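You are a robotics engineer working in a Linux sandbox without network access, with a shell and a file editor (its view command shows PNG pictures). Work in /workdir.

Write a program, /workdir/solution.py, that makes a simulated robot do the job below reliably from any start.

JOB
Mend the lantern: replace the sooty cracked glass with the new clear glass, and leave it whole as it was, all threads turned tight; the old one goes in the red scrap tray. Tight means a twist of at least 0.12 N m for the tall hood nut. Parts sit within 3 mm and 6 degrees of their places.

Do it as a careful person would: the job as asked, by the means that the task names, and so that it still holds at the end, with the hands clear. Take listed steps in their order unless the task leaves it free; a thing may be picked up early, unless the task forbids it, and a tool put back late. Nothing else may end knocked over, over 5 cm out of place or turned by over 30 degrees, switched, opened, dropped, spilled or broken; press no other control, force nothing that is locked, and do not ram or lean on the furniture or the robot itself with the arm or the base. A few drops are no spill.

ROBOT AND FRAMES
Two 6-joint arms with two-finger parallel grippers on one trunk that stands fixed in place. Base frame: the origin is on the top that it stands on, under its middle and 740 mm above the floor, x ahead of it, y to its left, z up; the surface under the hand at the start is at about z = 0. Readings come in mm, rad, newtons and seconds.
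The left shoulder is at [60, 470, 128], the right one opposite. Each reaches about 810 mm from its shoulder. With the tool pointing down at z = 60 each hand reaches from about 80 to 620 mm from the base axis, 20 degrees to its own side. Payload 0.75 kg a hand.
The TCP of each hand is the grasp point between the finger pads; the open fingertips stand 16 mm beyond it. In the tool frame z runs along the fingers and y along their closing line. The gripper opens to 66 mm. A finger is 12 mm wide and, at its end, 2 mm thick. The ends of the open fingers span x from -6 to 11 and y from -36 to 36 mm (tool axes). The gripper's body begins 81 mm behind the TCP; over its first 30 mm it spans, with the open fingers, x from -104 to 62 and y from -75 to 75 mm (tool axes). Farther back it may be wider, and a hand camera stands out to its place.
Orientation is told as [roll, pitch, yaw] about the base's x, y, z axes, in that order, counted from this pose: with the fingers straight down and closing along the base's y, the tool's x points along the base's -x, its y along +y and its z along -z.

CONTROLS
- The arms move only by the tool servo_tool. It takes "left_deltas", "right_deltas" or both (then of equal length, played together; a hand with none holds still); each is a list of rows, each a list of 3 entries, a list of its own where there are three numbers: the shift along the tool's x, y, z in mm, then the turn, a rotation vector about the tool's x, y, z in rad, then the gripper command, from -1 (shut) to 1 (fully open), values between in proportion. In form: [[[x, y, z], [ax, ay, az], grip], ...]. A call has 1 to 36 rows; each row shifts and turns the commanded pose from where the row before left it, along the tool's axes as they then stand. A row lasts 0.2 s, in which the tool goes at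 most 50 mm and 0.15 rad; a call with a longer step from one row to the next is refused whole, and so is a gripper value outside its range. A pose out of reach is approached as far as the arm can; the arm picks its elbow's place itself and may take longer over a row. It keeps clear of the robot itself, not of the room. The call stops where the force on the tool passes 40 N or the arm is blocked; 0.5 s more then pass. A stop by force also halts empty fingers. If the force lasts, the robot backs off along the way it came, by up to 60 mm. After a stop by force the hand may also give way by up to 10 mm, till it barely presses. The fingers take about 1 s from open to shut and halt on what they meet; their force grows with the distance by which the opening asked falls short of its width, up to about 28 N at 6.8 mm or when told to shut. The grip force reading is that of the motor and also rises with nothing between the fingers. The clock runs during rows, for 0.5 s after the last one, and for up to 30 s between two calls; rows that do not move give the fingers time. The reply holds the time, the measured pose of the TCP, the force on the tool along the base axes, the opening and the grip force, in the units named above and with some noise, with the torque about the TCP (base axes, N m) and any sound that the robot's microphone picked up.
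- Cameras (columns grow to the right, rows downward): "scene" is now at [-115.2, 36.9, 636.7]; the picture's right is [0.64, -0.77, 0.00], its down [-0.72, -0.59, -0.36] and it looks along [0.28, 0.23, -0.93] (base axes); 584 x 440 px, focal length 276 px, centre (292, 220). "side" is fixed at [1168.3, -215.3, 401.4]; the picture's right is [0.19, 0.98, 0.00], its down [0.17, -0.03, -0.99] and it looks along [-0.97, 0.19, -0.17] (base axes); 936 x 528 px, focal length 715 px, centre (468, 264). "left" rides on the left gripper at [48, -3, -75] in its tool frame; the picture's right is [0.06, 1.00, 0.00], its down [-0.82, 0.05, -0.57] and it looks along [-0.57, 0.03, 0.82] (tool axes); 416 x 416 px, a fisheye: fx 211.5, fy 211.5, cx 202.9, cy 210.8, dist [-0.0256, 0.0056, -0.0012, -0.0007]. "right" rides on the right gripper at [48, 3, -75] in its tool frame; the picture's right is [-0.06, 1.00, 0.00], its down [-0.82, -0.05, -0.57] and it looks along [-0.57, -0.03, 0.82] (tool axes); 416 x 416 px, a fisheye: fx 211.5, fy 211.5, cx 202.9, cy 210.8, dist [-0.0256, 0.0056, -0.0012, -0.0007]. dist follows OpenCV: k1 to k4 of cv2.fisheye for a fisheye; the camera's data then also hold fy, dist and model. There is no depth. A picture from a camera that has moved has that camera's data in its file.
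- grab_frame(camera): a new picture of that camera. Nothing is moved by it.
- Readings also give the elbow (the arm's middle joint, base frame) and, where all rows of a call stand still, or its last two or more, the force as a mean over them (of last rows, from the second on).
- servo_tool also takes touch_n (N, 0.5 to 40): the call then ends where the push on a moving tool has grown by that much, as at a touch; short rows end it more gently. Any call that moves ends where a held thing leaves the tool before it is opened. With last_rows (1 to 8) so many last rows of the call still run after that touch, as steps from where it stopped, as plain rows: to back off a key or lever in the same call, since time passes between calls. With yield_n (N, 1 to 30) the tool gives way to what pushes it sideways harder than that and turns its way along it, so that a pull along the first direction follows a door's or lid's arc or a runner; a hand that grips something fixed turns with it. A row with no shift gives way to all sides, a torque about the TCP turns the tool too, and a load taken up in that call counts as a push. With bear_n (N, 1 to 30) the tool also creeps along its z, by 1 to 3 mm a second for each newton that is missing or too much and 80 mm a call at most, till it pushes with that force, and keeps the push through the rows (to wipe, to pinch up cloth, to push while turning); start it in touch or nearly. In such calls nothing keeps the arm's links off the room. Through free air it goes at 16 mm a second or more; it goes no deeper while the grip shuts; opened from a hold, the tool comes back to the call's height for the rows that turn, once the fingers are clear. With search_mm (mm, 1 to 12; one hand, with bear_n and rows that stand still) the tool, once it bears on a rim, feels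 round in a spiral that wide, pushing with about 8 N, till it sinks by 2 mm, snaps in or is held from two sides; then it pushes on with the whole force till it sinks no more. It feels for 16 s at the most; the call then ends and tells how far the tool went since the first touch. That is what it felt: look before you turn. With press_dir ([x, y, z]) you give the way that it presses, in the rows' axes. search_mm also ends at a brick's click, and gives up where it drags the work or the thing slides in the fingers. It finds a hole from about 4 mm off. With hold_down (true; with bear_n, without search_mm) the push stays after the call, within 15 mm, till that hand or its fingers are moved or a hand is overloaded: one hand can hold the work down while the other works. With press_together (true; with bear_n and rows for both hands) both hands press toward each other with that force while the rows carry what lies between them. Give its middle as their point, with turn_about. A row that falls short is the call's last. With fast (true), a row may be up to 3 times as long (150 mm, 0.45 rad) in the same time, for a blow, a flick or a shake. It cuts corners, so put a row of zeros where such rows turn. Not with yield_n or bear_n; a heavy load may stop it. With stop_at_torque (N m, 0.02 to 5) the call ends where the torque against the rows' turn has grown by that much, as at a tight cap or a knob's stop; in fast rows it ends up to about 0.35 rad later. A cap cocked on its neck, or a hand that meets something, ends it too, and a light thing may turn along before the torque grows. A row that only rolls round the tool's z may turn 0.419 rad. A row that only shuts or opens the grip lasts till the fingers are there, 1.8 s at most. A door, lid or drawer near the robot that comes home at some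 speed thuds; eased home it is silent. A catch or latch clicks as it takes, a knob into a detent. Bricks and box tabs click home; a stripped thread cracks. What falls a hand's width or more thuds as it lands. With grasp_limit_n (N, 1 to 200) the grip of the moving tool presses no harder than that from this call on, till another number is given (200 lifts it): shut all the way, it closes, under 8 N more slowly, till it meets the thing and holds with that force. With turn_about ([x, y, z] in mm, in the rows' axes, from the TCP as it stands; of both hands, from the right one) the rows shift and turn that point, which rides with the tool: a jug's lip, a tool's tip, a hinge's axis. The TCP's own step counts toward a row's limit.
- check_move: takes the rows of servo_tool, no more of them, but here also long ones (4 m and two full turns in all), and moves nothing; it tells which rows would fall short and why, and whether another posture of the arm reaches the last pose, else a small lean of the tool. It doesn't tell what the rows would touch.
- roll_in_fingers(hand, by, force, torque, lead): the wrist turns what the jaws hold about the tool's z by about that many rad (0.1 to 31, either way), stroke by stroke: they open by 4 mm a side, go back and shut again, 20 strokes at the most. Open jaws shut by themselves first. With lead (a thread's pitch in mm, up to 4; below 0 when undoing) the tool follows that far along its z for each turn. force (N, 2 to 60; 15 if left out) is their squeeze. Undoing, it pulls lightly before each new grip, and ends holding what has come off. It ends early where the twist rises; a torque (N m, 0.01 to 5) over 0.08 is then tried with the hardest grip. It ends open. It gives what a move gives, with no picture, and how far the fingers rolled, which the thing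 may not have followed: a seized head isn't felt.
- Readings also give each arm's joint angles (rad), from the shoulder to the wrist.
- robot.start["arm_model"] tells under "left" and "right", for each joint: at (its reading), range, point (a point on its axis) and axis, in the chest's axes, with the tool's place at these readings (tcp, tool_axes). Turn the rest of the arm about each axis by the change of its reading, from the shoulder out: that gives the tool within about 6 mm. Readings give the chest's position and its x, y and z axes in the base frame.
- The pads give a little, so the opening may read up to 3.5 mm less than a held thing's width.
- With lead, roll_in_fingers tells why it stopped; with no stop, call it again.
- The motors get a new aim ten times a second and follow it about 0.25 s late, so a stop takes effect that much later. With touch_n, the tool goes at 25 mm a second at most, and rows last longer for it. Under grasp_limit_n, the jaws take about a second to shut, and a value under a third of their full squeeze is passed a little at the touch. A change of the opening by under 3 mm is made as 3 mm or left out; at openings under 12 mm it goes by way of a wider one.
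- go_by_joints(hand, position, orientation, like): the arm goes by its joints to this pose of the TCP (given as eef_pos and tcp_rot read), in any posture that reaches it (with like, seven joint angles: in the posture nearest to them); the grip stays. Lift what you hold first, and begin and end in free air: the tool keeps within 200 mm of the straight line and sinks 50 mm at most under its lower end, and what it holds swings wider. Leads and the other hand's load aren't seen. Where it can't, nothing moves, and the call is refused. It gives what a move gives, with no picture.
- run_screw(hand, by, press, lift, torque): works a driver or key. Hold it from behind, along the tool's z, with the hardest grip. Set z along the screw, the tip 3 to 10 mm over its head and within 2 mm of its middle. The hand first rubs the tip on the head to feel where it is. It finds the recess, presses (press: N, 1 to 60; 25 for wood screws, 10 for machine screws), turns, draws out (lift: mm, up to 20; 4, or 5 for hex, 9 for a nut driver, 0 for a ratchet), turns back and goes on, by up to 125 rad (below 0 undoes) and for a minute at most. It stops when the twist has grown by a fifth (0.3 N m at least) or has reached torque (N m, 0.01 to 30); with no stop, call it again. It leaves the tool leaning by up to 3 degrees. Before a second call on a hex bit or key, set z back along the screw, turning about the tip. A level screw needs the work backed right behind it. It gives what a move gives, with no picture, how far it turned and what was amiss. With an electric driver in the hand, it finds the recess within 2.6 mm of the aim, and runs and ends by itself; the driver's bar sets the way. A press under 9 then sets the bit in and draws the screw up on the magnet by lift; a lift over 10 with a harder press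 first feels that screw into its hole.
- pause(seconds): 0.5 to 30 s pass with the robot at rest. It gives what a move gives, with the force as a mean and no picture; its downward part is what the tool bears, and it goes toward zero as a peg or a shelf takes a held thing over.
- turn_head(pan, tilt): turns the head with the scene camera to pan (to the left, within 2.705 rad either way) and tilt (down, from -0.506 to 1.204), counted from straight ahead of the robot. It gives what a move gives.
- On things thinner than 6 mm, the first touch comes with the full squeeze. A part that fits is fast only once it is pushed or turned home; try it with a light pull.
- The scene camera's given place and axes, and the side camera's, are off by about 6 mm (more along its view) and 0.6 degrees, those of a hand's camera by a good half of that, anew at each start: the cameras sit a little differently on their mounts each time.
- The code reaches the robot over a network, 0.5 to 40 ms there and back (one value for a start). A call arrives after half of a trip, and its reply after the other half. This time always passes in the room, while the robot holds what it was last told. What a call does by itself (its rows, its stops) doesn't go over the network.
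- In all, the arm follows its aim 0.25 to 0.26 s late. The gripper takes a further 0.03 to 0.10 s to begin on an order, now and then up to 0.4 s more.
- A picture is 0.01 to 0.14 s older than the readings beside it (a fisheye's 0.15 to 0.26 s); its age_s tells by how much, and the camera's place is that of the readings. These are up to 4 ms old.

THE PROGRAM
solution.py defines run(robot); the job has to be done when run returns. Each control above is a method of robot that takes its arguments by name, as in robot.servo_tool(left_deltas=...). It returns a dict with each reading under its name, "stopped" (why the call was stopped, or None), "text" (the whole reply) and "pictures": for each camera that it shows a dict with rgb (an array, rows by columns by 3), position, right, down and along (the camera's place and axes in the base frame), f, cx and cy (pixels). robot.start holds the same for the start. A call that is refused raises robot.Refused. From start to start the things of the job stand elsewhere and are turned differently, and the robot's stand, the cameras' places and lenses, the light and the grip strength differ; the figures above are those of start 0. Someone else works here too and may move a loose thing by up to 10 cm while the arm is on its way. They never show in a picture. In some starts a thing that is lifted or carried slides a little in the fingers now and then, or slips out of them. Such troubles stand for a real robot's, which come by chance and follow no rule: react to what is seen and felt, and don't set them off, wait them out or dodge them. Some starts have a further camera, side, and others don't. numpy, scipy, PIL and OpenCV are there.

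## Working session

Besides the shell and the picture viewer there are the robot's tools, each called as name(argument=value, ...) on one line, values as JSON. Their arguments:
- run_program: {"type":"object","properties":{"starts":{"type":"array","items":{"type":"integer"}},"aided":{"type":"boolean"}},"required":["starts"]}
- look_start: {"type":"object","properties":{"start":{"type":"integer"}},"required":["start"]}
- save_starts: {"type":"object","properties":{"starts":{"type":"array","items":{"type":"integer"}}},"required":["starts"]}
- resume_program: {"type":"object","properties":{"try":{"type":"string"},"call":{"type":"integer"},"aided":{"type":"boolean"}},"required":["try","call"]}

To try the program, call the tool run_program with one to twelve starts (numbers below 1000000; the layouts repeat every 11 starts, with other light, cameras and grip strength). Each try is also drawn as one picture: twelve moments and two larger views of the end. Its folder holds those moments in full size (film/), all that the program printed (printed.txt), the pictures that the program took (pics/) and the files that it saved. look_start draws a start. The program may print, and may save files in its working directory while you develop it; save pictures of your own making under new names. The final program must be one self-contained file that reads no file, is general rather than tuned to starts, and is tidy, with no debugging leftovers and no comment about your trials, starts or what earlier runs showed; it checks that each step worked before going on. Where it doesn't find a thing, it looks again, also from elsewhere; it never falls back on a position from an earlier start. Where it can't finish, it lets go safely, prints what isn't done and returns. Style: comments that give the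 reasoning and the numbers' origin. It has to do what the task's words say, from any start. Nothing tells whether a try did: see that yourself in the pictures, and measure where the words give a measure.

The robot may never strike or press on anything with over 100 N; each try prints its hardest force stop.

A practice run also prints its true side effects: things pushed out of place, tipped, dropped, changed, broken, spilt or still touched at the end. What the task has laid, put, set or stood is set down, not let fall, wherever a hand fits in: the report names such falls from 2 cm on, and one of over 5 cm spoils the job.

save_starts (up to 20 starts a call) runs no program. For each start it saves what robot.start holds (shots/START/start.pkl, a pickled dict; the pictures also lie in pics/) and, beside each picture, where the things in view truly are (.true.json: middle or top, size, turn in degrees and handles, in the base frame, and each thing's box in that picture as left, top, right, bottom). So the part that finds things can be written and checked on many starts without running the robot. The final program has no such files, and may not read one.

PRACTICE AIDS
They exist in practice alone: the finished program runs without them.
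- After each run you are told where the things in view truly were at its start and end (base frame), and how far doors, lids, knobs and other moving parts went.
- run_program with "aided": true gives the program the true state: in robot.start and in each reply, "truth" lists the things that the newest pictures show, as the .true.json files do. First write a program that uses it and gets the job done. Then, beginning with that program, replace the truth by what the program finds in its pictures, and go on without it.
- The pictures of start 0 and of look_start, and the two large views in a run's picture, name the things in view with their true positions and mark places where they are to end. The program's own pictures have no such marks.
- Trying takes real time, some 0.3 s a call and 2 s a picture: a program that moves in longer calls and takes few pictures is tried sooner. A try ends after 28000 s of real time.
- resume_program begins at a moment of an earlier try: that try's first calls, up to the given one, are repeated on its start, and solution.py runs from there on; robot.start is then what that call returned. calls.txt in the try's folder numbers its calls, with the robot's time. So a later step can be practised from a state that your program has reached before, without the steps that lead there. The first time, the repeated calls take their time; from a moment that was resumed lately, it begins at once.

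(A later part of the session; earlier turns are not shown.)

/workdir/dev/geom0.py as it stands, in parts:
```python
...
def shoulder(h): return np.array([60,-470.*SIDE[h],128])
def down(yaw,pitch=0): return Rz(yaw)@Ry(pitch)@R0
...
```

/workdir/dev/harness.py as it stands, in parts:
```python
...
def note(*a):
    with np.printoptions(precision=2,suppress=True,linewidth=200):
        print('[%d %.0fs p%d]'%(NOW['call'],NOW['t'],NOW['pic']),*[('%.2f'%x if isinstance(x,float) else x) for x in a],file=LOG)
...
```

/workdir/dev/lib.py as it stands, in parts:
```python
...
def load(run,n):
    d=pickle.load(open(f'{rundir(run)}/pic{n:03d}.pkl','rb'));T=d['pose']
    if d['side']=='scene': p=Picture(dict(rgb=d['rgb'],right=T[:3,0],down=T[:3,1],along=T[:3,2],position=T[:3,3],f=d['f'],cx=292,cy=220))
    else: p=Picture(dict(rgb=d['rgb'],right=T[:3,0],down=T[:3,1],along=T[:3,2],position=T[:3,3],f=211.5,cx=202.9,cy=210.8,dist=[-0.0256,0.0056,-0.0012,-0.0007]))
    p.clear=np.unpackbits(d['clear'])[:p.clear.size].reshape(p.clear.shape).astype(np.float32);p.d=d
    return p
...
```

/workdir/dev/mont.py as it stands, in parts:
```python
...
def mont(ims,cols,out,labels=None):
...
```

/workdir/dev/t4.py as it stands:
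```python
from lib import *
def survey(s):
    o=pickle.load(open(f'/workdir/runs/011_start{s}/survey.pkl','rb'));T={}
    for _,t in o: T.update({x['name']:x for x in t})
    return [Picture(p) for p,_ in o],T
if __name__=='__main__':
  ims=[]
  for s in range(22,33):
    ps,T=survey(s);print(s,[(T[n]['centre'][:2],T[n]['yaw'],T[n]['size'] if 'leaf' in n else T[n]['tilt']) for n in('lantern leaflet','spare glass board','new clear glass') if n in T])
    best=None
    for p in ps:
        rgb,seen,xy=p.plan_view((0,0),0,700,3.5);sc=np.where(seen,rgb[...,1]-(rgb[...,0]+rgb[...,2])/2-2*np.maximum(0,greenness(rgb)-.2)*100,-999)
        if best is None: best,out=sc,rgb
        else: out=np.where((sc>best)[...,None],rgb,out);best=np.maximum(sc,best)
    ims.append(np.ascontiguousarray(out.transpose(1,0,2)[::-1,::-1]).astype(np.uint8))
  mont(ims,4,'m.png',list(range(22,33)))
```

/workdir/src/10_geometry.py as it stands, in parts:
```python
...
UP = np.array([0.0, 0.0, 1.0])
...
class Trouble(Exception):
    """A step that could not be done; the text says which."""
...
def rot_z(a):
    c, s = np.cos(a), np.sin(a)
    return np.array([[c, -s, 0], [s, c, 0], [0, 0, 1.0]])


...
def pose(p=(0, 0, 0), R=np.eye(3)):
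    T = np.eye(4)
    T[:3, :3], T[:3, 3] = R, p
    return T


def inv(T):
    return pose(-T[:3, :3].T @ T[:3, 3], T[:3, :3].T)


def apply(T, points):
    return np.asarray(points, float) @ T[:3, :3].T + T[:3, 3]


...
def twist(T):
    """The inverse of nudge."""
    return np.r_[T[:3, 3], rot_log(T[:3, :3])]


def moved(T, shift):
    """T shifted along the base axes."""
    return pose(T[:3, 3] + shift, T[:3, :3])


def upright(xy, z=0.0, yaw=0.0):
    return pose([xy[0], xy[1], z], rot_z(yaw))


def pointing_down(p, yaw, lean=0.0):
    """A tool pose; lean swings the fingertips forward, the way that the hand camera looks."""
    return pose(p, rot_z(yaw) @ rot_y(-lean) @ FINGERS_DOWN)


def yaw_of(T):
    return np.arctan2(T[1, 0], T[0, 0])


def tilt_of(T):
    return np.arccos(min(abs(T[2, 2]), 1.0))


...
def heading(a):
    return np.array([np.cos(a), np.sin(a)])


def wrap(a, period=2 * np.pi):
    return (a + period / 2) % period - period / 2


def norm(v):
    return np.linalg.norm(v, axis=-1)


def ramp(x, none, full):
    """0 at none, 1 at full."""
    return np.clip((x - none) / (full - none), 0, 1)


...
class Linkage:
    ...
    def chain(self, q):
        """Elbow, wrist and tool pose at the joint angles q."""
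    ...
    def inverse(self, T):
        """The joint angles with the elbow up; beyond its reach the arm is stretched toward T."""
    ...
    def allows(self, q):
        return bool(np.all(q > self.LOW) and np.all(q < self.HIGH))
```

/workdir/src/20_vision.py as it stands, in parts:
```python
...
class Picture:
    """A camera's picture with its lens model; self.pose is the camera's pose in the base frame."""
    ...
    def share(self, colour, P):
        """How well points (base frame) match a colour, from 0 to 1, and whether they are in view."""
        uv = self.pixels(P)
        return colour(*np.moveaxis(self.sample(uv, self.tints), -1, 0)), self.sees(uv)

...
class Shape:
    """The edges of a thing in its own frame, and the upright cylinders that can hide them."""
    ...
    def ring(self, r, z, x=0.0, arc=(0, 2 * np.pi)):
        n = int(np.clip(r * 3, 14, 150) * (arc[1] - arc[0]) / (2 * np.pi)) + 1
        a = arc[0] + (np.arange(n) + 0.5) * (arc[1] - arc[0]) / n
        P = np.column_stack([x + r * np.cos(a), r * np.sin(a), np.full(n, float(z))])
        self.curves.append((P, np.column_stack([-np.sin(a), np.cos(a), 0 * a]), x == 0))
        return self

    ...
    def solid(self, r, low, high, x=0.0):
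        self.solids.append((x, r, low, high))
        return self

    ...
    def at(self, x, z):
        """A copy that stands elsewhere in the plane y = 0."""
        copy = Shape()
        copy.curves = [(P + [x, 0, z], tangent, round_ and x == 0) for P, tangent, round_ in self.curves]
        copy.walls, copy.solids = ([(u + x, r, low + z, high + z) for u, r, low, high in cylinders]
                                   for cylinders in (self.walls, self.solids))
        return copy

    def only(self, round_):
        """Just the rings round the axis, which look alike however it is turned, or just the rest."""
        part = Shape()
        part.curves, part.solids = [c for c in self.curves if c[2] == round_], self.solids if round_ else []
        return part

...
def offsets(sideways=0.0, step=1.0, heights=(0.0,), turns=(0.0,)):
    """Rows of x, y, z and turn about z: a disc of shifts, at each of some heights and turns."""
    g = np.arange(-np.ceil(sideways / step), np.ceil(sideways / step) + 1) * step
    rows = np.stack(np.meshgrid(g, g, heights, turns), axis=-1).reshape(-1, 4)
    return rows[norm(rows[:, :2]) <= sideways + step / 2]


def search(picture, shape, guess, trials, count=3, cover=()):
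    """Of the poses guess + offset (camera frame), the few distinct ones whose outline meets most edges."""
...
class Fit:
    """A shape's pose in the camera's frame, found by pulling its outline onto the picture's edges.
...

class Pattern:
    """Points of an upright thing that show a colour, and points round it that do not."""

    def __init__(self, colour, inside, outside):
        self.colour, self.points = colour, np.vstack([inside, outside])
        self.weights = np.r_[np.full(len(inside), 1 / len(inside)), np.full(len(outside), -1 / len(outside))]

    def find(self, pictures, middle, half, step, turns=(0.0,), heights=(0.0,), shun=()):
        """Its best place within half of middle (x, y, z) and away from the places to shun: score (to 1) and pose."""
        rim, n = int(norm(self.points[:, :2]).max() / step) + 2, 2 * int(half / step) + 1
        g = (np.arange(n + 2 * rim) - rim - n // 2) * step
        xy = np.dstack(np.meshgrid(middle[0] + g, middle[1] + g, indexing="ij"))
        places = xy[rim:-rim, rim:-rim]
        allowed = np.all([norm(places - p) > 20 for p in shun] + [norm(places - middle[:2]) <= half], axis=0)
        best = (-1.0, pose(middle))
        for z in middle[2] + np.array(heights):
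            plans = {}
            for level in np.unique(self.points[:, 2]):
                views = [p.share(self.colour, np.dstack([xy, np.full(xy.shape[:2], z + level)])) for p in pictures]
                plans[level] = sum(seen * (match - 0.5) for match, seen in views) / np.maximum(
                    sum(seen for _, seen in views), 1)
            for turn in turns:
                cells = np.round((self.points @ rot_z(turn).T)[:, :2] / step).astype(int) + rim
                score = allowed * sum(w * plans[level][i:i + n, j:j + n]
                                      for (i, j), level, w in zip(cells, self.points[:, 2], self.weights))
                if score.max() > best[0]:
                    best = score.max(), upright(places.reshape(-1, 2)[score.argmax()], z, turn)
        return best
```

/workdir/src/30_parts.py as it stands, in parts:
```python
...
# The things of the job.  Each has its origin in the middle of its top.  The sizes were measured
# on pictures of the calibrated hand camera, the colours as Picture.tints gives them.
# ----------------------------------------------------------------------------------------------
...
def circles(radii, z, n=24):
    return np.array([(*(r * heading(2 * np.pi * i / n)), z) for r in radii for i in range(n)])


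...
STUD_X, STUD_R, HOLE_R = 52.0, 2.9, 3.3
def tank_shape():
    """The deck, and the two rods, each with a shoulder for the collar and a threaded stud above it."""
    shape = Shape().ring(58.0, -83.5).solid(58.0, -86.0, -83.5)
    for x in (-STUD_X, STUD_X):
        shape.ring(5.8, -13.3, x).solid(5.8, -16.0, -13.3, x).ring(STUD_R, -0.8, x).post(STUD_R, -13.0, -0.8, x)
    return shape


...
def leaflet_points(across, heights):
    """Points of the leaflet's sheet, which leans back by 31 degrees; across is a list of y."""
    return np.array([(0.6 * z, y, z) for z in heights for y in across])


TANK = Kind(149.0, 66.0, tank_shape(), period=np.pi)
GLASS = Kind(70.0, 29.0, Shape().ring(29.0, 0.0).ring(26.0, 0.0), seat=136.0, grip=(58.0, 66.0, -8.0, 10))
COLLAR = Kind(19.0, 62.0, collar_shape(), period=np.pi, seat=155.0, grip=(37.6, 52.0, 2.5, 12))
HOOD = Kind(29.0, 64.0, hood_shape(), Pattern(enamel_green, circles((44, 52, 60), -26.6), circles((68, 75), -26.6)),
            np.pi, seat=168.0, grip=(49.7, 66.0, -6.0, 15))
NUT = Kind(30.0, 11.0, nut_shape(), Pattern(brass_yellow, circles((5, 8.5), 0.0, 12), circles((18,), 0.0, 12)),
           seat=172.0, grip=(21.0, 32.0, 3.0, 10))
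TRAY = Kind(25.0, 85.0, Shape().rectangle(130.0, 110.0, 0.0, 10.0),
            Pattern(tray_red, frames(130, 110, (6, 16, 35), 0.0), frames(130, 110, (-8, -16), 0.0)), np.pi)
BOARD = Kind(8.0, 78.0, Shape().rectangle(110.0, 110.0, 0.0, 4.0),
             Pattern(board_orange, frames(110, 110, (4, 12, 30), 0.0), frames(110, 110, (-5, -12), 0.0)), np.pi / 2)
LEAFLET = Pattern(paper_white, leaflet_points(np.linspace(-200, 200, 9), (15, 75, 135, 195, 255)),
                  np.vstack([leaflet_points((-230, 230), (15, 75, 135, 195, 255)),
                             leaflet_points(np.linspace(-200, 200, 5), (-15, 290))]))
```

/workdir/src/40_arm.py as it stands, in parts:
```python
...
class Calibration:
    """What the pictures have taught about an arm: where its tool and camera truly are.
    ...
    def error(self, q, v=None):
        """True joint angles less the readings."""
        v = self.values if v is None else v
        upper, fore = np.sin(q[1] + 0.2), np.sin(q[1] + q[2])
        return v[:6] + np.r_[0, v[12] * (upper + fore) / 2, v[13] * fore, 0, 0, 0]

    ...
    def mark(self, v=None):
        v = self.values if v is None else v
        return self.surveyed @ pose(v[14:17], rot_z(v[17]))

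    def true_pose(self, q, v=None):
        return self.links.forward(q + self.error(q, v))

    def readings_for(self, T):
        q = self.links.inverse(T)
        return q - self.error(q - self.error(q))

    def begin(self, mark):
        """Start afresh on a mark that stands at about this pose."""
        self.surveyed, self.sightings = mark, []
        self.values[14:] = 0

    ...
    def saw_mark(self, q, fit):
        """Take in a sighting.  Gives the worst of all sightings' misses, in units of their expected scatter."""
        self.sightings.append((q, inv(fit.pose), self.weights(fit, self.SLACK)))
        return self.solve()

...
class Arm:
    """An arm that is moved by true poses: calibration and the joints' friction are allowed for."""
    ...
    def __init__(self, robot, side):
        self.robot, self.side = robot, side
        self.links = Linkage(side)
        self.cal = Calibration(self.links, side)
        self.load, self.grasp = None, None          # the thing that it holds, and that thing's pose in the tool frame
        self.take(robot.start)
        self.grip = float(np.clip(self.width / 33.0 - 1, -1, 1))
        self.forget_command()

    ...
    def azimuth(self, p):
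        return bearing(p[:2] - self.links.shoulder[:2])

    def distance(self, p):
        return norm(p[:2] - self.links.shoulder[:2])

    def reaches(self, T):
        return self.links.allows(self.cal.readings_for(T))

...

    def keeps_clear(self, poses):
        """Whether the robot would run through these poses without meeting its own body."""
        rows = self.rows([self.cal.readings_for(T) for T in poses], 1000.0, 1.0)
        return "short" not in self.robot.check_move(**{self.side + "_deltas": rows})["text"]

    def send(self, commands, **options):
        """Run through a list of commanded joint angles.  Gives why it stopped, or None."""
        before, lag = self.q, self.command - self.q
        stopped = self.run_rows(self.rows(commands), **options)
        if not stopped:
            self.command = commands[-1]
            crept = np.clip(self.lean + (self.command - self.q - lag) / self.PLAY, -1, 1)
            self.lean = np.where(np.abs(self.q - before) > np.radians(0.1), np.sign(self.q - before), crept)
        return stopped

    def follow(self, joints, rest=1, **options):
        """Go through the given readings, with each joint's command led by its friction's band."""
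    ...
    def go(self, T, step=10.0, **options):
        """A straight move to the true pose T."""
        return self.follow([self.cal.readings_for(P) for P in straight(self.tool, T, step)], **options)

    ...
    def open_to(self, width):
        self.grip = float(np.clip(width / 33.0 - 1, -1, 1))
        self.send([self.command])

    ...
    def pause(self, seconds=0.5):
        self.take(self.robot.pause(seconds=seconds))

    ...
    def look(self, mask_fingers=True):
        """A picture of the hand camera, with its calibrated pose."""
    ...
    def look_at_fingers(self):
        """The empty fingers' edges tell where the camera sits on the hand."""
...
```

```bash
cd /workdir && cat > src/50_room.py <<'EOF'

# ----------------------------------------------------------------------------------------------
# The room: where things are, the ways between them, and the free places on the table.
# ----------------------------------------------------------------------------------------------

class Thing:
    """One thing of the job.  Its pose is where it was last seen or left, None while it is in a hand."""

    def __init__(self, name, kind, stud=0.0):
        self.name, self.kind, self.stud = name, kind, stud      # stud: its x on the lantern
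        self.pose, self.mounted = None, False
        self.rest = kind.height         # the height of its top over the table while it is not on the lantern
        self.rise = 0.0                 # how far it stands above its seat while it is on the lantern
        self.doubt = 0.0                # how far from its pose it may be, as long as no camera has seen it

    def slot(self, rise=None):
        """Its pose in the lantern's frame."""
        return pose([self.stud, 0, self.kind.seat - TANK.height + (self.rise if rise is None else rise)])

    def columns(self):
        """Upright cylinders that enclose it: rows of x, y, radius, bottom and top."""
        solids = self.kind.shape.solids or [(0.0, self.kind.radius, 0.0, 0.0)]
        tops = apply(self.pose, [(x, 0, high) for x, _, _, high in solids])
        return [(x, y, solid[1] + self.doubt, 0.0, z) for (x, y, z), solid in zip(tops, solids)]


def rod(a, b, radius):
    """A slanted rod as a row of upright cylinders."""
    return [(x, y, radius, z - radius, z + radius) for x, y, z in np.linspace(a, b, int(norm(b - a) / radius) + 2)]


class Room:
    # The hand as balls (x, y, z, radius in the tool frame): slide rail, motor, camera and wrist.  They cover
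    # the gripper's stated extent, and what the side camera shows of the rest.
    HAND = np.array([(0, 55, -85, 32), (0, -55, -85, 32), (0, 0, -85, 38), (-78, 0, -108, 36), (-40, 0, -115, 30),
                     (50, 0, -80, 18), (0, 0, -140, 36), (0, 0, -195, 40)], float)
    MARGIN = 35.0       # wanted between the arm and all else: an arm not yet calibrated is up to 25 mm off
    CELL = 10.0         # the table map's grid

    def __init__(self, robot, arms, things):
        self.robot, self.arms, self.things = robot, arms, things
        # The head's mast, which leans back, and the arms' feet: plate, turret and the box behind it.
        self.fixed = [(0, 0, 50, 0, 50), (0, 0, 32, 0, 90)] + rod(90.0 * UP, np.array([-160.0, 0, 560]), 20.0)
        for x, y, _ in (arm.links.shoulder for arm in arms):
            self.fixed += [(x, y, 105, 0, 14), (x, y, 68, 0, 80), (x - 135, y, 70, 0, 58)]
        g = np.arange(-600, 700, self.CELL)
        self.grid = np.dstack(np.meshgrid(g, g, indexing="ij"))
        self.bare = np.zeros(self.grid.shape[:2], bool)         # where the table is known to be bare

    # -- the view from the head

    def overview(self, pans=(0.0, 1.3, -1.3)):
        """Pictures of the head camera; at its steepest tilt three of them cover all that the arms reach."""
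        pictures = []
        for pan in pans:
            self.robot.turn_head(pan=pan, tilt=1.2)
            self.robot.pause(seconds=0.5)
            pictures.append(Picture(self.robot.grab_frame(camera="scene")["pictures"]["scene"]))
        return pictures

    def map_table(self, pictures):
        """Note the bare table, and the leaflet's stand, which is the one tall thing that is not of the job."""
        ground = np.dstack([self.grid, np.zeros(self.bare.shape)])
        views = [picture.share(table_green, ground) for picture in pictures]
        self.bare = sum(match * seen for match, seen in views) > 0.45 * np.maximum(sum(seen for _, seen in views), 1)
        score, stand = LEAFLET.find(pictures, (0, 0, 0), 480, 10.0, np.arange(0, 2 * np.pi, 0.06))
        if score > 0.45:
            sheet = apply(stand, leaflet_points(np.linspace(-200, 200, 15), np.linspace(20, 265, 7)))
            self.fixed += [(x, y, 22, 0, z + 10) for x, y, z in sheet]

    # -- keeping clear

    def obstacles(self, arm, skip=()):
        columns = list(self.fixed)
        for thing in self.things:
            if thing.pose is not None and thing not in skip:
                columns += thing.columns()
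        for other in self.arms:
            if other is not arm:
                elbow, wrist, tool = other.links.chain(other.q)
                columns += rod(other.links.shoulder, elbow, 45.0) + rod(elbow, wrist, 45.0)
                columns += rod(wrist, tool[:3, 3] + 50 * UP, 90.0)
        return np.array(columns, float)

    def balls(self, arm, q):
        """Forearm, hand, fingers and load at the readings q: rows of x, y, z and radius."""
        elbow, wrist, tool = arm.links.chain(q + arm.cal.error(q))
        y = arm.width / 2
        hand = np.vstack([self.HAND, [(0, s * (y + dy), z, r) for s in (-1, 1) for dy, z, r in ((14, -40, 22), (0, 8, 8))]])
        if arm.load:
            kind = arm.load.kind
            rims = apply(arm.grasp, circles((0, kind.radius - 4), 4 - kind.height, 12))
            hand = np.vstack([hand, np.column_stack([rims, np.full(len(rims), 4.0)])])
        middles = np.vstack([np.linspace(elbow, wrist, 6), apply(tool, hand[:, :3])])
        return np.column_stack([middles, np.r_[np.full(6, 35.0), hand[:, 3]]])

    def gaps(self, arm, joints, skip=()):
        """For each set of readings, the least distance from the arm to anything else."""
        c = self.obstacles(arm, skip)
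        b = np.array([self.balls(arm, q) for q in joints])[:, :, None]
        beside = np.hypot(b[..., 0] - c[:, 0], b[..., 1] - c[:, 1]) - c[:, 2]
        above = np.maximum(b[..., 2] - c[:, 4], c[:, 3] - b[..., 2])
        apart = np.hypot(np.maximum(beside, 0), np.maximum(above, 0)) + np.minimum(np.maximum(beside, above), 0)
        return (apart - b[..., 3]).min(axis=(1, 2))

    def route(self, arm, goal):
        """Readings that lead to the tool pose goal: up, across (drawn in toward the shoulder if need be), down."""
        start = arm.tool
        ends = [arm.q, arm.cal.readings_for(goal)]
        if not arm.links.allows(ends[1]):
            raise Trouble("a place is out of the %s arm's reach" % arm.side)
        far = norm(goal[:3, 3] - start[:3, 3]) > 130

        def raised(T, z, within):
            for r in np.arange(min(arm.distance(T[:3, 3]), within), 130, -10):
                q = arm.cal.readings_for(pose([*(arm.links.shoulder[:2] + r * heading(arm.azimuth(T[:3, 3]))), z], T[:3, :3]))
                if arm.links.allows(q):
                    return [q]
            return []

        best = (-np.inf, None)
        level = max(start[2, 3], goal[2, 3], 170.0 * far)       # on a longer way, above all that lies on the table
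        for lift, within in itertools.product((0, 25, 55, 90, 140, 200), (600, 400, 300, 210)):
            z = level + lift
            keys = ends[:1] + raised(start, z, 600) + raised(start, z, within) + raised(goal, z, within)
            keys += raised(goal, z, 600) + ends[1:]
            joints = [arm.q]
            for q in keys[1:]:      # a row takes 0.2 s: these steps make 160 mm a second at a middling reach
                n = int(np.ceil((np.abs(q - joints[-1]) / [0.07, 0.07, 0.07, 0.1, 0.1, 0.12]).max() - 0.05))
                joints += list(np.linspace(joints[-1], q, n + 1)[1:])
            joints = joints[1:] or ends[1:]
            gaps = self.gaps(arm, [arm.q] + joints)
            places = np.array([arm.cal.true_pose(q)[:3, 3] for q in [arm.q] + joints])
            # Near its two ends a way cannot be much clearer than they are.
            wanted = np.minimum.reduce([np.full(len(gaps), self.MARGIN)] + [
                gaps[i] - 3 + 0.3 * np.maximum(norm(places - places[i]) - 40, 0) for i in (0, -1)])
            spare = (gaps - wanted).min()
            if spare >= 0:
                return joints
            if gaps.min() > min(gaps[0] - 3, gaps[-1] - 3, 8):
                best = max(best, (spare, joints), key=lambda option: option[0])
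        if best[1] is None:
            raise Trouble("the %s arm has no clear way" % arm.side)
        return best[1]

    def travel(self, arm, goal):
        for _ in range(3):
            if not arm.follow(self.route(arm, goal)):
                return
            arm.go(moved(arm.tool, 20 * UP))
        raise Trouble("the %s arm is held up on its way" % arm.side)

    def stow(self, arm):
        """Out of the other arm's way and of the head camera's view: straight ahead of its own shoulder."""
        T = pointing_down(arm.links.shoulder + [240, 0, 200], 0.0)
        if norm(arm.tool[:3, 3] - T[:3, 3]) > 30:
            self.travel(arm, T)

    # -- free places

    def free_places(self, thing, arms, near, count=12):
        """The best places to set a thing down, within reach of these arms and not far from a point."""
        bare = self.bare.copy()
        for x, y, r, low, _ in self.obstacles(arms[0], skip=[thing]):
            if low < 60:
                bare &= norm(self.grid - (x, y)) > r
        room = cv2.distanceTransform(bare.astype(np.uint8), cv2.DIST_L2, 5) * self.CELL - thing.kind.radius
        # 30 mm cover the map's error and the open fingers; more is better, as someone may move things about.
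        merit = np.where(room > 30, np.minimum(room, 80) / 40, -np.inf) - norm(self.grid - near[:2]) / 400
        for arm in arms:
            out = self.grid - arm.links.shoulder[:2]
            merit -= 3 * ramp(norm(out), 470, 640) + 2 * ramp(norm(out), 260, 200)
            merit[(norm(out) < 200) | (norm(out) > 640) | (np.abs(np.arctan2(out[..., 1], out[..., 0])) > 2.7)] = -np.inf
        if len(arms) == 1:          # the strip that both arms reach is kept for handing things over
            merit -= 2 * ramp(np.abs(self.grid[..., 1]), 150, 100)
        places = []
        while len(places) < count and merit.max() > -np.inf:
            places.append(self.grid.reshape(-1, 2)[merit.argmax()])
            merit[norm(self.grid - places[-1]) < 35] = -np.inf
        return places
EOF
python3 - <<'EOF'
import re
s=open('/workdir/src/30_parts.py').read()
s=s.replace('''    """The deck, and the two rods, each with a shoulder for the collar and a threaded stud above it."""
    shape = Shape().ring(58.0, -83.5).solid(58.0, -86.0, -83.5)''','''    """The deck, the mantle, and the two rods, each with a shoulder for the collar and a threaded stud above it."""
    shape = Shape().ring(58.0, -83.5).solid(58.0, -86.0, -83.5).solid(12.0, -83.5, -24.0)''')
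open('/workdir/src/30_parts.py','w').write(s)
EOF
cat > dev/t11.py <<'EOF'
from lib import *
from t4 import survey
import time
class R:
    def __init__(s,st): s.start=st
ims=[]
for s in range(22,33):
    ps,T=survey(s);ps=[ps[0],ps[1],ps[3]]
    rb=R(pickle.load(open('/workdir/shots/0/start.pkl','rb')));arms=[Arm(rb,x) for x in('left','right')]
    for a in arms: a.q=a.links.inverse(pointing_down(a.links.shoulder+[240,0,200],0))
    L,tray,board,new=Thing('l',TANK),Thing('t',TRAY),Thing('b',BOARD),Thing('n',GLASS);hood=Thing('h',HOOD)
    things=[L,tray,board,new,hood];room=Room(rb,arms,things);t0=time.time();room.map_table(ps)
    hood.pose=HOOD.pattern.find(ps,(0,0,168),560,5)[1];L.pose=upright(hood.pose[:2,3],149)
    tray.pose=TRAY.pattern.find(ps,(0,0,25),560,5,np.arange(0,np.pi,.1))[1];board.pose=BOARD.pattern.find(ps,(0,0,8),560,5,np.arange(0,np.pi/2,.1))[1]
    new.pose=upright(board.pose[:2,3],78);new.doubt=100
    main=min(arms,key=lambda a:a.distance(L.pose[:3,3]))
    for k in (NUT,NUT,HOOD,COLLAR):
        t=Thing('x',k);pl=room.free_places(t,[main],L.pose[:3,3]);t.pose=upright(pl[0],k.height);things.append(t)
    g=Thing('g',GLASS);pl=room.free_places(g,arms,L.pose[:3,3])
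    print(s,time.time()-t0,[t.pose[:2,3].astype(int).tolist() for t in things[5:]],[p.astype(int).tolist() for p in pl[:2]])
    im=np.repeat(np.repeat(room.bare,3,0),3,1).astype(np.uint8)*120;im=np.ascontiguousarray(np.dstack([im]*3).transpose(1,0,2))
    px=lambda p:tuple(((np.array(p[:2])+605)/10*3).astype(int).tolist())
    for x,y,r,lo,hi in room.obstacles(main):
        if lo<60: cv2.circle(im,px((x,y)),int(r*.3),(255,255,0),1)
    for t in things[5:]: cv2.circle(im,px(t.pose[:2,3]),int(t.kind.radius*.3),(0,255,0),-1)
    for p in pl[:1]: cv2.circle(im,px(p),9,(255,0,0),-1)
    ims.append(np.ascontiguousarray(im.transpose(1,0,2)[::-1,::-1]))
mont(ims,4,'m.png',list(range(22,33)))
EOF
cd dev && python3 t11.py
```

```text
22 1.1849286556243896 [[180, 160], [220, 260], [-200, 660], [310, 150]] [[230, 30], [200, 50]]
23 0.9904322624206543 [[310, 160], [410, 170], [360, 420], [350, 260]] [[80, 90], [90, -110]]
24 1.0253658294677734 [[230, 160], [240, 260], [340, 150], [200, 20]] [[120, -40], [120, -80]]
25 1.0449471473693848 [[280, 150], [270, 240], [240, 0], [-30, 290]] [[120, 0], [120, -40]]
26 1.0535221099853516 [[330, -420], [480, -280], [480, -440], [300, -570]] [[160, 60], [140, 30]]
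27 1.0412588119506836 [[230, -200], [340, -200], [300, -350], [330, -550]] [[80, -80], [50, -100]]
28 1.0872209072113037 [[-100, -150], [-150, -240], [320, -450], [-230, -150]] [[130, 0], [130, 40]]
29 1.2828209400177002 [[200, 170], [230, 270], [-200, 660], [330, 150]] [[250, 40], [-110, 70]]
30 1.1921064853668213 [[-20, 210], [340, 150], [-200, 670], [330, 0]] [[170, -10], [130, -10]]
31 1.303006649017334 [[50, 150], [160, 210], [30, 260], [-440, 230]] [[280, -80], [330, -100]]
32 1.2833092212677002 [[390, -150], [70, -150], [450, -300], [320, -460]] [[110, 130], [150, 140]]
```

View /workdir/dev/m.png

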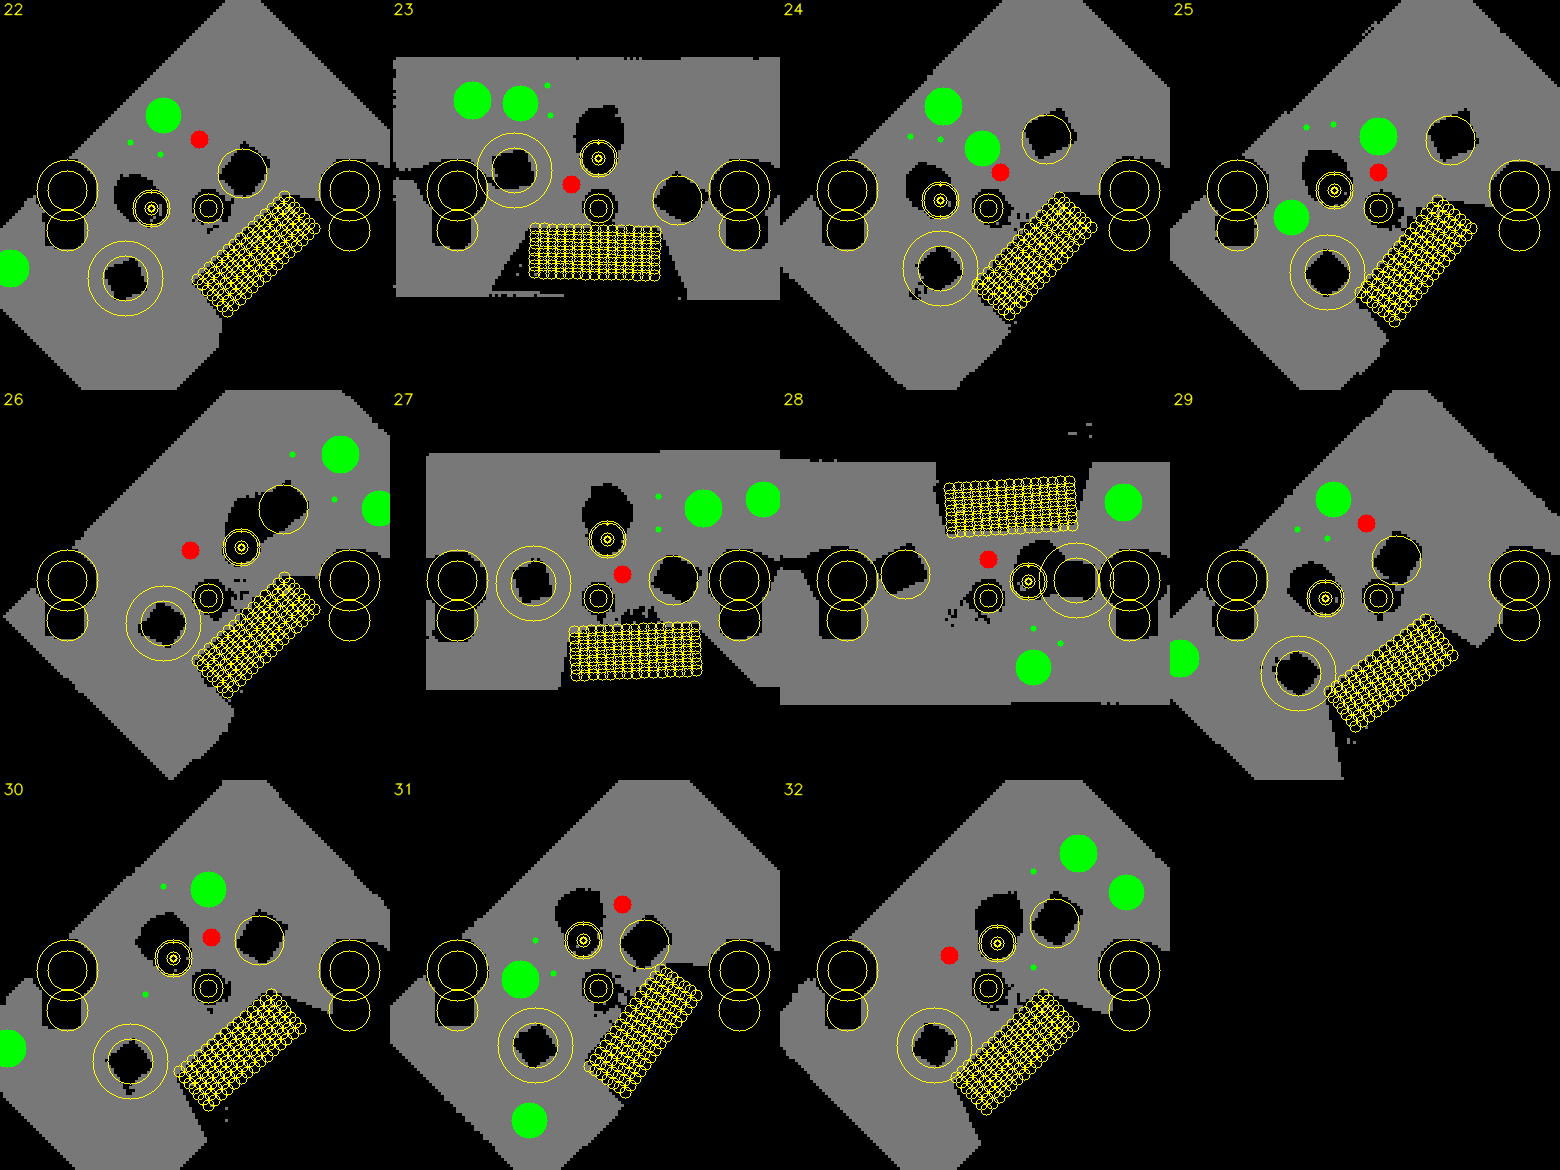

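```bash
cd /workdir && python3 - <<'EOF'
s=open('/workdir/src/50_room.py').read()
a=s.index('    def free_places(')
s=s[:a]+'''    def free_places(self, thing, arms, near, kept=()):
        """Places to set a thing down, the best first: in reach of these arms, near a point, off the discs kept."""
        bare = self.bare.copy()
        for x, y, r in [c[:3] for c in self.obstacles(arms[0], skip=[thing]) if c[3] < 60] + list(kept):
            bare &= norm(self.grid - (x, y)) > r
        room = cv2.distanceTransform(np.pad(bare, 1).astype(np.uint8), cv2.DIST_L2, 5)[1:-1, 1:-1] * self.CELL
        room -= thing.kind.radius
        # 30 mm cover the map's error and the open fingers; more is better, as someone may move things about.
        merit = np.where(room > 30, np.minimum(room, 70) / 40, -np.inf) - norm(self.grid - near[:2]) / 300
        for arm in arms:
            out = self.grid - arm.links.shoulder[:2]
            merit -= 3 * ramp(norm(out), 470, 640) + 2 * ramp(norm(out), 260, 200)
            merit[(norm(out) < 200) | (norm(out) > 640) | (np.abs(np.arctan2(out[..., 1], out[..., 0])) > 2.7)] = -np.inf
        while merit.max() > -np.inf:
            place = self.grid.reshape(-1, 2)[merit.argmax()]
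            merit[norm(self.grid - place) < 25] = -np.inf
            yield place
'''
s=s.replace("g = np.arange(-600, 700, self.CELL)","g = np.arange(-620, 621, self.CELL)")
open('/workdir/src/50_room.py','w').write(s)

s=open('/workdir/src/20_vision.py').read()
s=s.replace('''class Pattern:
''','''def locate(picture, shape, guess, spread, trials, cover=(), reaches=(4, 2.5, 1.5)):
    """The best fit from several offsets to a guess (base frame); its place is its pose in the base frame."""
    starts = search(picture, shape, inv(picture.pose) @ guess, trials, 3, cover)
    fit = max((Fit(picture, shape, T, spread, reaches, cover) for T in starts), key=lambda f: f.support * min(f.seen, 20))
    fit.place = picture.pose @ fit.pose
    return fit


class Pattern:
''')
open('/workdir/src/20_vision.py','w').write(s)

s=open('/workdir/src/40_arm.py').read()
a=s.index('    def keeps_clear(');b=s.index('    def send(')
s=s[:a]+s[b:]
open('/workdir/src/40_arm.py','w').write(s)
EOF
cat > src/60_job.py <<'EOF'

# ----------------------------------------------------------------------------------------------
# The job.
# ----------------------------------------------------------------------------------------------

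TURNS = np.arange(-12, 12) * np.pi / 12     # the ways round in which a thing may be gripped
# How far a thing that stands on its support may be from a near guess: x, y, z, the two tilts, the turn.
STANDING = np.array([3.0, 3.0, 1.0, 0.006, 0.006, 0.05])
LEANING = np.array([3.0, 3.0, 2.0, 0.08, 0.08, 0.05])
UNCALIBRATED = np.array([5.0, 5.0, 5.0, 0.06, 0.06, 0.06])
SURE = 0.6          # the support from which a fit is believed: true ones have 0.7 or more, chance ones under 0.5
PITCH = 0.8         # of the studs' thread, from the nut's rise per turn
THREAD = 5.0        # the nut's rise at which it comes free


class Job:
    def __init__(self, robot):
        self.arms = [Arm(robot, "left"), Arm(robot, "right")]
        self.lantern, self.tray, self.board = Thing("lantern", TANK), Thing("tray", TRAY), Thing("board", BOARD)
        self.old, self.new = Thing("old glass", GLASS), Thing("new glass", GLASS)
        self.collar, self.hood = Thing("collar", COLLAR), Thing("hood", HOOD)
        self.nuts = [Thing("first nut", NUT, STUD_X), Thing("second nut", NUT, -STUD_X)]
        self.parts = [self.old, self.new, self.collar, self.hood] + self.nuts
        for part in self.parts:
            part.mounted = part is not self.new
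        self.room = Room(robot, self.arms, self.parts + [self.lantern, self.tray, self.board])
        self.main = None        # the arm nearer to the lantern

    # -- what is known

    def shape_of(self, thing):
        if thing is not self.lantern:
            return thing.kind.shape
        return Shape(TANK.shape, *[p.kind.shape.at(*p.slot()[[0, 2], 3]) for p in self.parts if p.mounted])

    def record(self, thing, place):
        """Note where a thing is.  One that looks the same when turned is taken to have turned the least."""
        if thing.kind.period and thing.pose is not None:
            turn = yaw_of(place) - yaw_of(thing.pose)
            place = place @ pose(R=rot_z(wrap(turn, thing.kind.period) - turn))
        thing.pose, thing.doubt = place, 0.0
        for part in self.parts:
            if thing is self.lantern and part.mounted:
                part.pose = place @ part.slot()

    def survey(self):
        """Find the lantern, the tray and the board from the head, by their colours."""
        for arm in sorted(self.arms, key=lambda a: -abs(a.tool[1, 3])):
            self.room.stow(arm)
        pictures, wanted = [], [(self.lantern, HOOD, HOOD.seat), (self.tray, TRAY, 25.0), (self.board, BOARD, 8.0)]
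        for pans in ((0.0, 1.3, -1.3), (0.6, 2.2, -2.2, -0.6)):
            pictures += self.room.overview(pans)
            for thing, kind, z in wanted:
                turns = np.arange(0, kind.period, 0.1) if kind is not HOOD else (0.0,)
                score, place = kind.pattern.find(pictures, (0, 0, z), 560, 5.0, turns)
                note('survey', thing.name, score, place[:3, 3], np.degrees(yaw_of(place)))  #D
                if score > 0.45:
                    self.record(thing, upright(place[:2, 3], thing.rest, yaw_of(place)))
            missing = [thing.name for thing, _, _ in wanted if thing.pose is None]
            if not missing:
                break
        else:
            raise Trouble("not found: " + ", ".join(missing))
        self.room.map_table(pictures)
        # The clear glass hardly shows from the head.  It is on or by its board, where the hand will look for it.
        self.new.rest = BOARD.height + GLASS.height
        self.new.pose, self.new.doubt = upright(self.board.pose[:2, 3], self.new.rest), 90.0
        self.main = min(self.arms, key=lambda arm: arm.distance(self.lantern.pose[:3, 3]))

    # -- looking with the hand

    def near_fit(self, picture, thing, sideways=5.0, cover=()):
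        """Fit a thing close to where it was last."""
        guess, spread = upright(thing.pose[:2, 3], thing.rest, yaw_of(thing.pose)), STANDING
        if thing.kind is GLASS:         # it may stand with its rim on the edge of the board
            guess, spread = thing.pose, LEANING
        turns = (-0.05, 0.0, 0.05) if thing.kind.period else (0.0,)
        return locate(picture, self.shape_of(thing), guess, spread, offsets(sideways, 1.0, turns=turns), cover)

    def far_fit(self, picture, thing, half=130.0, spread=STANDING, heights=(0.0,)):
        """Search a picture for a thing that may have been moved and turned."""
        shape, kind = self.shape_of(thing), thing.kind
        guess = upright(thing.pose[:2, 3], thing.rest, yaw_of(thing.pose))
        others = [t.pose[:2, 3] for t in self.parts if t is not thing and t.pose is not None and t.kind is kind]
        rings = shape.only(True)
        if kind is GLASS:
            spread, heights = LEANING, (-7.0, 0.0) if thing is self.new else heights
        if thing is self.lantern and self.hood.mounted:
            starts = [moved(HOOD.pattern.find([picture], (guess @ self.hood.slot())[:3, 3], half, 3.0, heights=heights)[1],
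                            -self.hood.slot()[:3, 3])]
        elif kind.pattern:
            turns = (0.0,) if rings.curves else np.arange(0, kind.period, 0.06)
            starts = [kind.pattern.find([picture], guess[:3, 3], half, 2.0, turns, heights, others)[1]]
        else:
            starts = [picture.pose @ T for T in search(picture, rings, inv(picture.pose) @ guess,
                                                       offsets(half, 2.0, heights), 8)]
        fits = []
        for start in starts:
            if rings.curves:
                start = locate(picture, rings, start, spread, offsets(4.0, 1.0), reaches=(7, 5, 3, 2)).place
            if rings.curves and kind.period:
                start = picture.pose @ search(picture, shape.only(False), inv(picture.pose) @ start,
                                              offsets(turns=np.arange(0, kind.period, 0.02)), 1)[0]
            fits.append(locate(picture, shape, start, spread, offsets(2.0, 1.0), reaches=(7, 5, 3, 2, 1.5)))
        return max(fits, key=lambda f: f.support * min(f.seen, 30) * all(norm(f.place[:2, 3] - p) > 15 for p in others))

    def spot(self, arm, thing, cover=()):
        """Take a picture and look for a thing where it should be, then all round.  Gives how far it was off, or None."""
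        picture = arm.look()
        whole = self.lantern if thing.mounted else thing
        fit = self.near_fit(picture, whole, cover=cover)
        note('near', whole.name, fit.support, fit.seen, twist(inv(whole.pose) @ fit.place) * DEG, fit.place[:3, 3])  #D
        if (fit.support < SURE or fit.seen < 15) and not arm.load:
            fit = self.far_fit(picture, whole, 130.0 + whole.doubt / 2)
            note('far', whole.name, fit.support, fit.seen, fit.place[:3, 3], np.degrees(tilt_of(fit.place)))  #D
        if fit.support < SURE or fit.seen < 15:
            return None
        before = thing.pose
        self.record(whole, fit.place)
        if thing.mounted:       # it has some play on the lantern, and a nut has its own height
            own = locate(picture, thing.kind.shape, thing.pose, [0.7, 0.7, 1.5, 0.004, 0.004, 0.01],
                         offsets(heights=np.arange(-3.0, 6.0)), [(self.shape_of(whole), fit.pose)])
            note('  own', thing.name, own.support, own.seen, twist(inv(fit.place @ thing.slot(0)) @ own.place) * DEG)  #D
            if own.support > 0.5:
                thing.pose, thing.rise = own.place, (inv(fit.place @ thing.slot(0.0)) @ own.place)[2, 3]
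        return norm(thing.pose[:2, 3] - before[:2, 3])

    def viewpoint(self, arm, p, ahead, height, turn=0.0, lean=0.0, aside=0.0):
        """A tool pose over the point p, drawn back where that is out of reach; None where there is no room."""
        way = arm.azimuth(p)
        out = max(arm.distance(p) + ahead, 175.0)
        for back, higher in itertools.product((0, 20, 40, 70, 100, 140), (0, 40)):
            xy = arm.links.shoulder[:2] + (out - back) * heading(way) + aside * heading(way + np.pi / 2)
            T = pointing_down([*xy, p[2] + height + higher], arm.azimuth(xy) + turn, lean)
            if out - back >= 175 and arm.reaches(T) and self.room.gaps(arm, [arm.cal.readings_for(T)])[0] > 25:
                return T
        return None

    def find(self, arm, thing):
        """Find a thing with the hand camera: from over its last place, else from other sides and higher up."""
        self.use(arm)
        for ahead, aside, height, turn in ((0, 0, 75, 0), (-60, 0, 130, 0), (20, 70, 130, 0.8), (20, -70, 130, -0.8),
                                           (70, 0, 130, 0), (-110, 60, 110, 0), (-110, -60, 110, 0), (0, 0, 60, 1.5)):
            whole = self.lantern if thing.mounted else thing
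            T = self.viewpoint(arm, whole.pose[:3, 3], ahead, height + whole.doubt / 2, turn, aside=aside)
            if T is not None:
                self.room.travel(arm, T)
                if self.spot(arm, thing) is not None:
                    return
        raise Trouble("the %s is not to be found" % thing.name)

    def use(self, arm):
        for other in self.arms:
            if other is not arm:
                self.room.stow(other)

    def calibrate(self, arm, mark):
        """Teach an arm its own errors by looking at its fingers, and at one thing from several poses."""
        self.use(arm)
        arm.cal.begin(mark.pose)
        for width in (66, 30, 66):
            arm.open_to(width)
            arm.look_at_fingers()
        note('fingers', len(arm.cal.fingers), arm.cal.values[6:9])  #D
        # Ahead, height, turn, lean: first from well above, as the arm may be 25 mm off; the leaning view tells
        # the forearm's errors from the wrist's, the turned ones the wrist's from the camera's.
        views = [(-30, 130, 0, 0), (-120, 90, 0, 0.3), (0, 75, 0, 0), (0, 75, 1.3, 0), (0, 75, -1.3, 0), (-60, 120, 0.6, 0),
                 (-70, 90, -0.6, 0.2), (40, 100, 0, -0.15)]
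        low = 45 * (mark.rest < 100)        # a flat thing is larger, and fills the picture from farther off
        for ahead, height, turn, lean in views * 3:
            T = self.viewpoint(arm, mark.pose[:3, 3], ahead, height + low, turn, lean)
            if T is None:
                continue
            self.room.travel(arm, T)
            picture, known = arm.look(), len(arm.cal.sightings)
            fit = locate(picture, self.shape_of(mark), mark.pose, UNCALIBRATED, offsets(6.0, 1.5), reaches=(7, 5, 3, 2, 1.5))
            if known < 2 or fit.support < 0.7:
                fit = max(fit, self.far_fit(picture, mark, 140.0, UNCALIBRATED, np.arange(-28.0, 29.0, 7.0)),
                          key=lambda f: f.support)
            note('sight', mark.name, fit.support, fit.seen, twist(inv(mark.pose) @ fit.place) * DEG)  #D
            if fit.support < SURE or fit.seen < 60:
                continue
            shift = norm(fit.place[:2, 3] - mark.pose[:2, 3])
            self.record(mark, fit.place)
            if not known or shift > (25 if known == 1 else 8):      # more than is left of the arm's error: it was moved
                start = arm.cal.mark()[:2, 3] if not known and shift < 45 else mark.pose[:2, 3]
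                arm.cal.begin(upright(start, mark.rest, yaw_of(mark.pose)))
            fit.pose = inv(picture.pose) @ mark.pose
            worst = arm.cal.saw_mark(arm.q, fit)
            self.record(mark, arm.cal.mark())
            note('  cal', worst, np.degrees(arm.cal.values[:6]), arm.cal.values[6:9], mark.pose[:3, 3])  #D
            if len(arm.cal.sightings) >= 6:
                if worst < 6:
                    arm.calibrated = True
                    return
                arm.cal.begin(mark.pose)
        raise Trouble("the %s arm gets no steady view of the %s" % (arm.side, mark.name))

    # -- choosing how to take a thing

    def effort(self, arm, kind, place, lean, on_lantern, skip):
        """For each of TURNS, how awkward it is to hold a thing at this place and to lift it clear; inf if impossible."""
        grips = [place @ pointing_down([0, 0, kind.grip_z], turn, lean) for turn in TURNS]
        low, high = ([arm.cal.readings_for(moved(T, z * UP)) for T in grips] for z in (-5, self.lift(kind, on_lantern) + 5))
        possible = [arm.links.allows(a) and arm.links.allows(b) for a, b in zip(low, high)]
        gap = self.room.gaps(arm, low, skip)
        effort = np.abs(np.array(low)[:, 5]) + 6 * ramp(gap, 35, 8) + 4 * abs(lean)
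        across = np.abs(np.sin(TURNS))
        if kind.period or on_lantern:       # with the fingers off the line of the studs, the camera sees both
            effort += 3 * across
        return np.where(np.array(possible) & (gap > 8) & ~(on_lantern and kind is GLASS and across > 0.72), effort, np.inf)

    @staticmethod
    def lift(kind, on_lantern):
        """How far a thing is lifted straight up: off the lantern till it is 10 mm over all that it passes."""
        if not on_lantern:
            return 35.0
        return (COLLAR.seat if kind is HOOD else TANK.height) + 10.0 - (kind.seat - kind.height)
EOF
python3 - <<'EOF'
s=open('/workdir/src/40_arm.py').read()
s=s.replace("        self.cal = Calibration(self.links, side)\n","        self.cal, self.calibrated = Calibration(self.links, side), False\n")
open('/workdir/src/40_arm.py','w').write(s)
EOF
```

```text
(no output)
```

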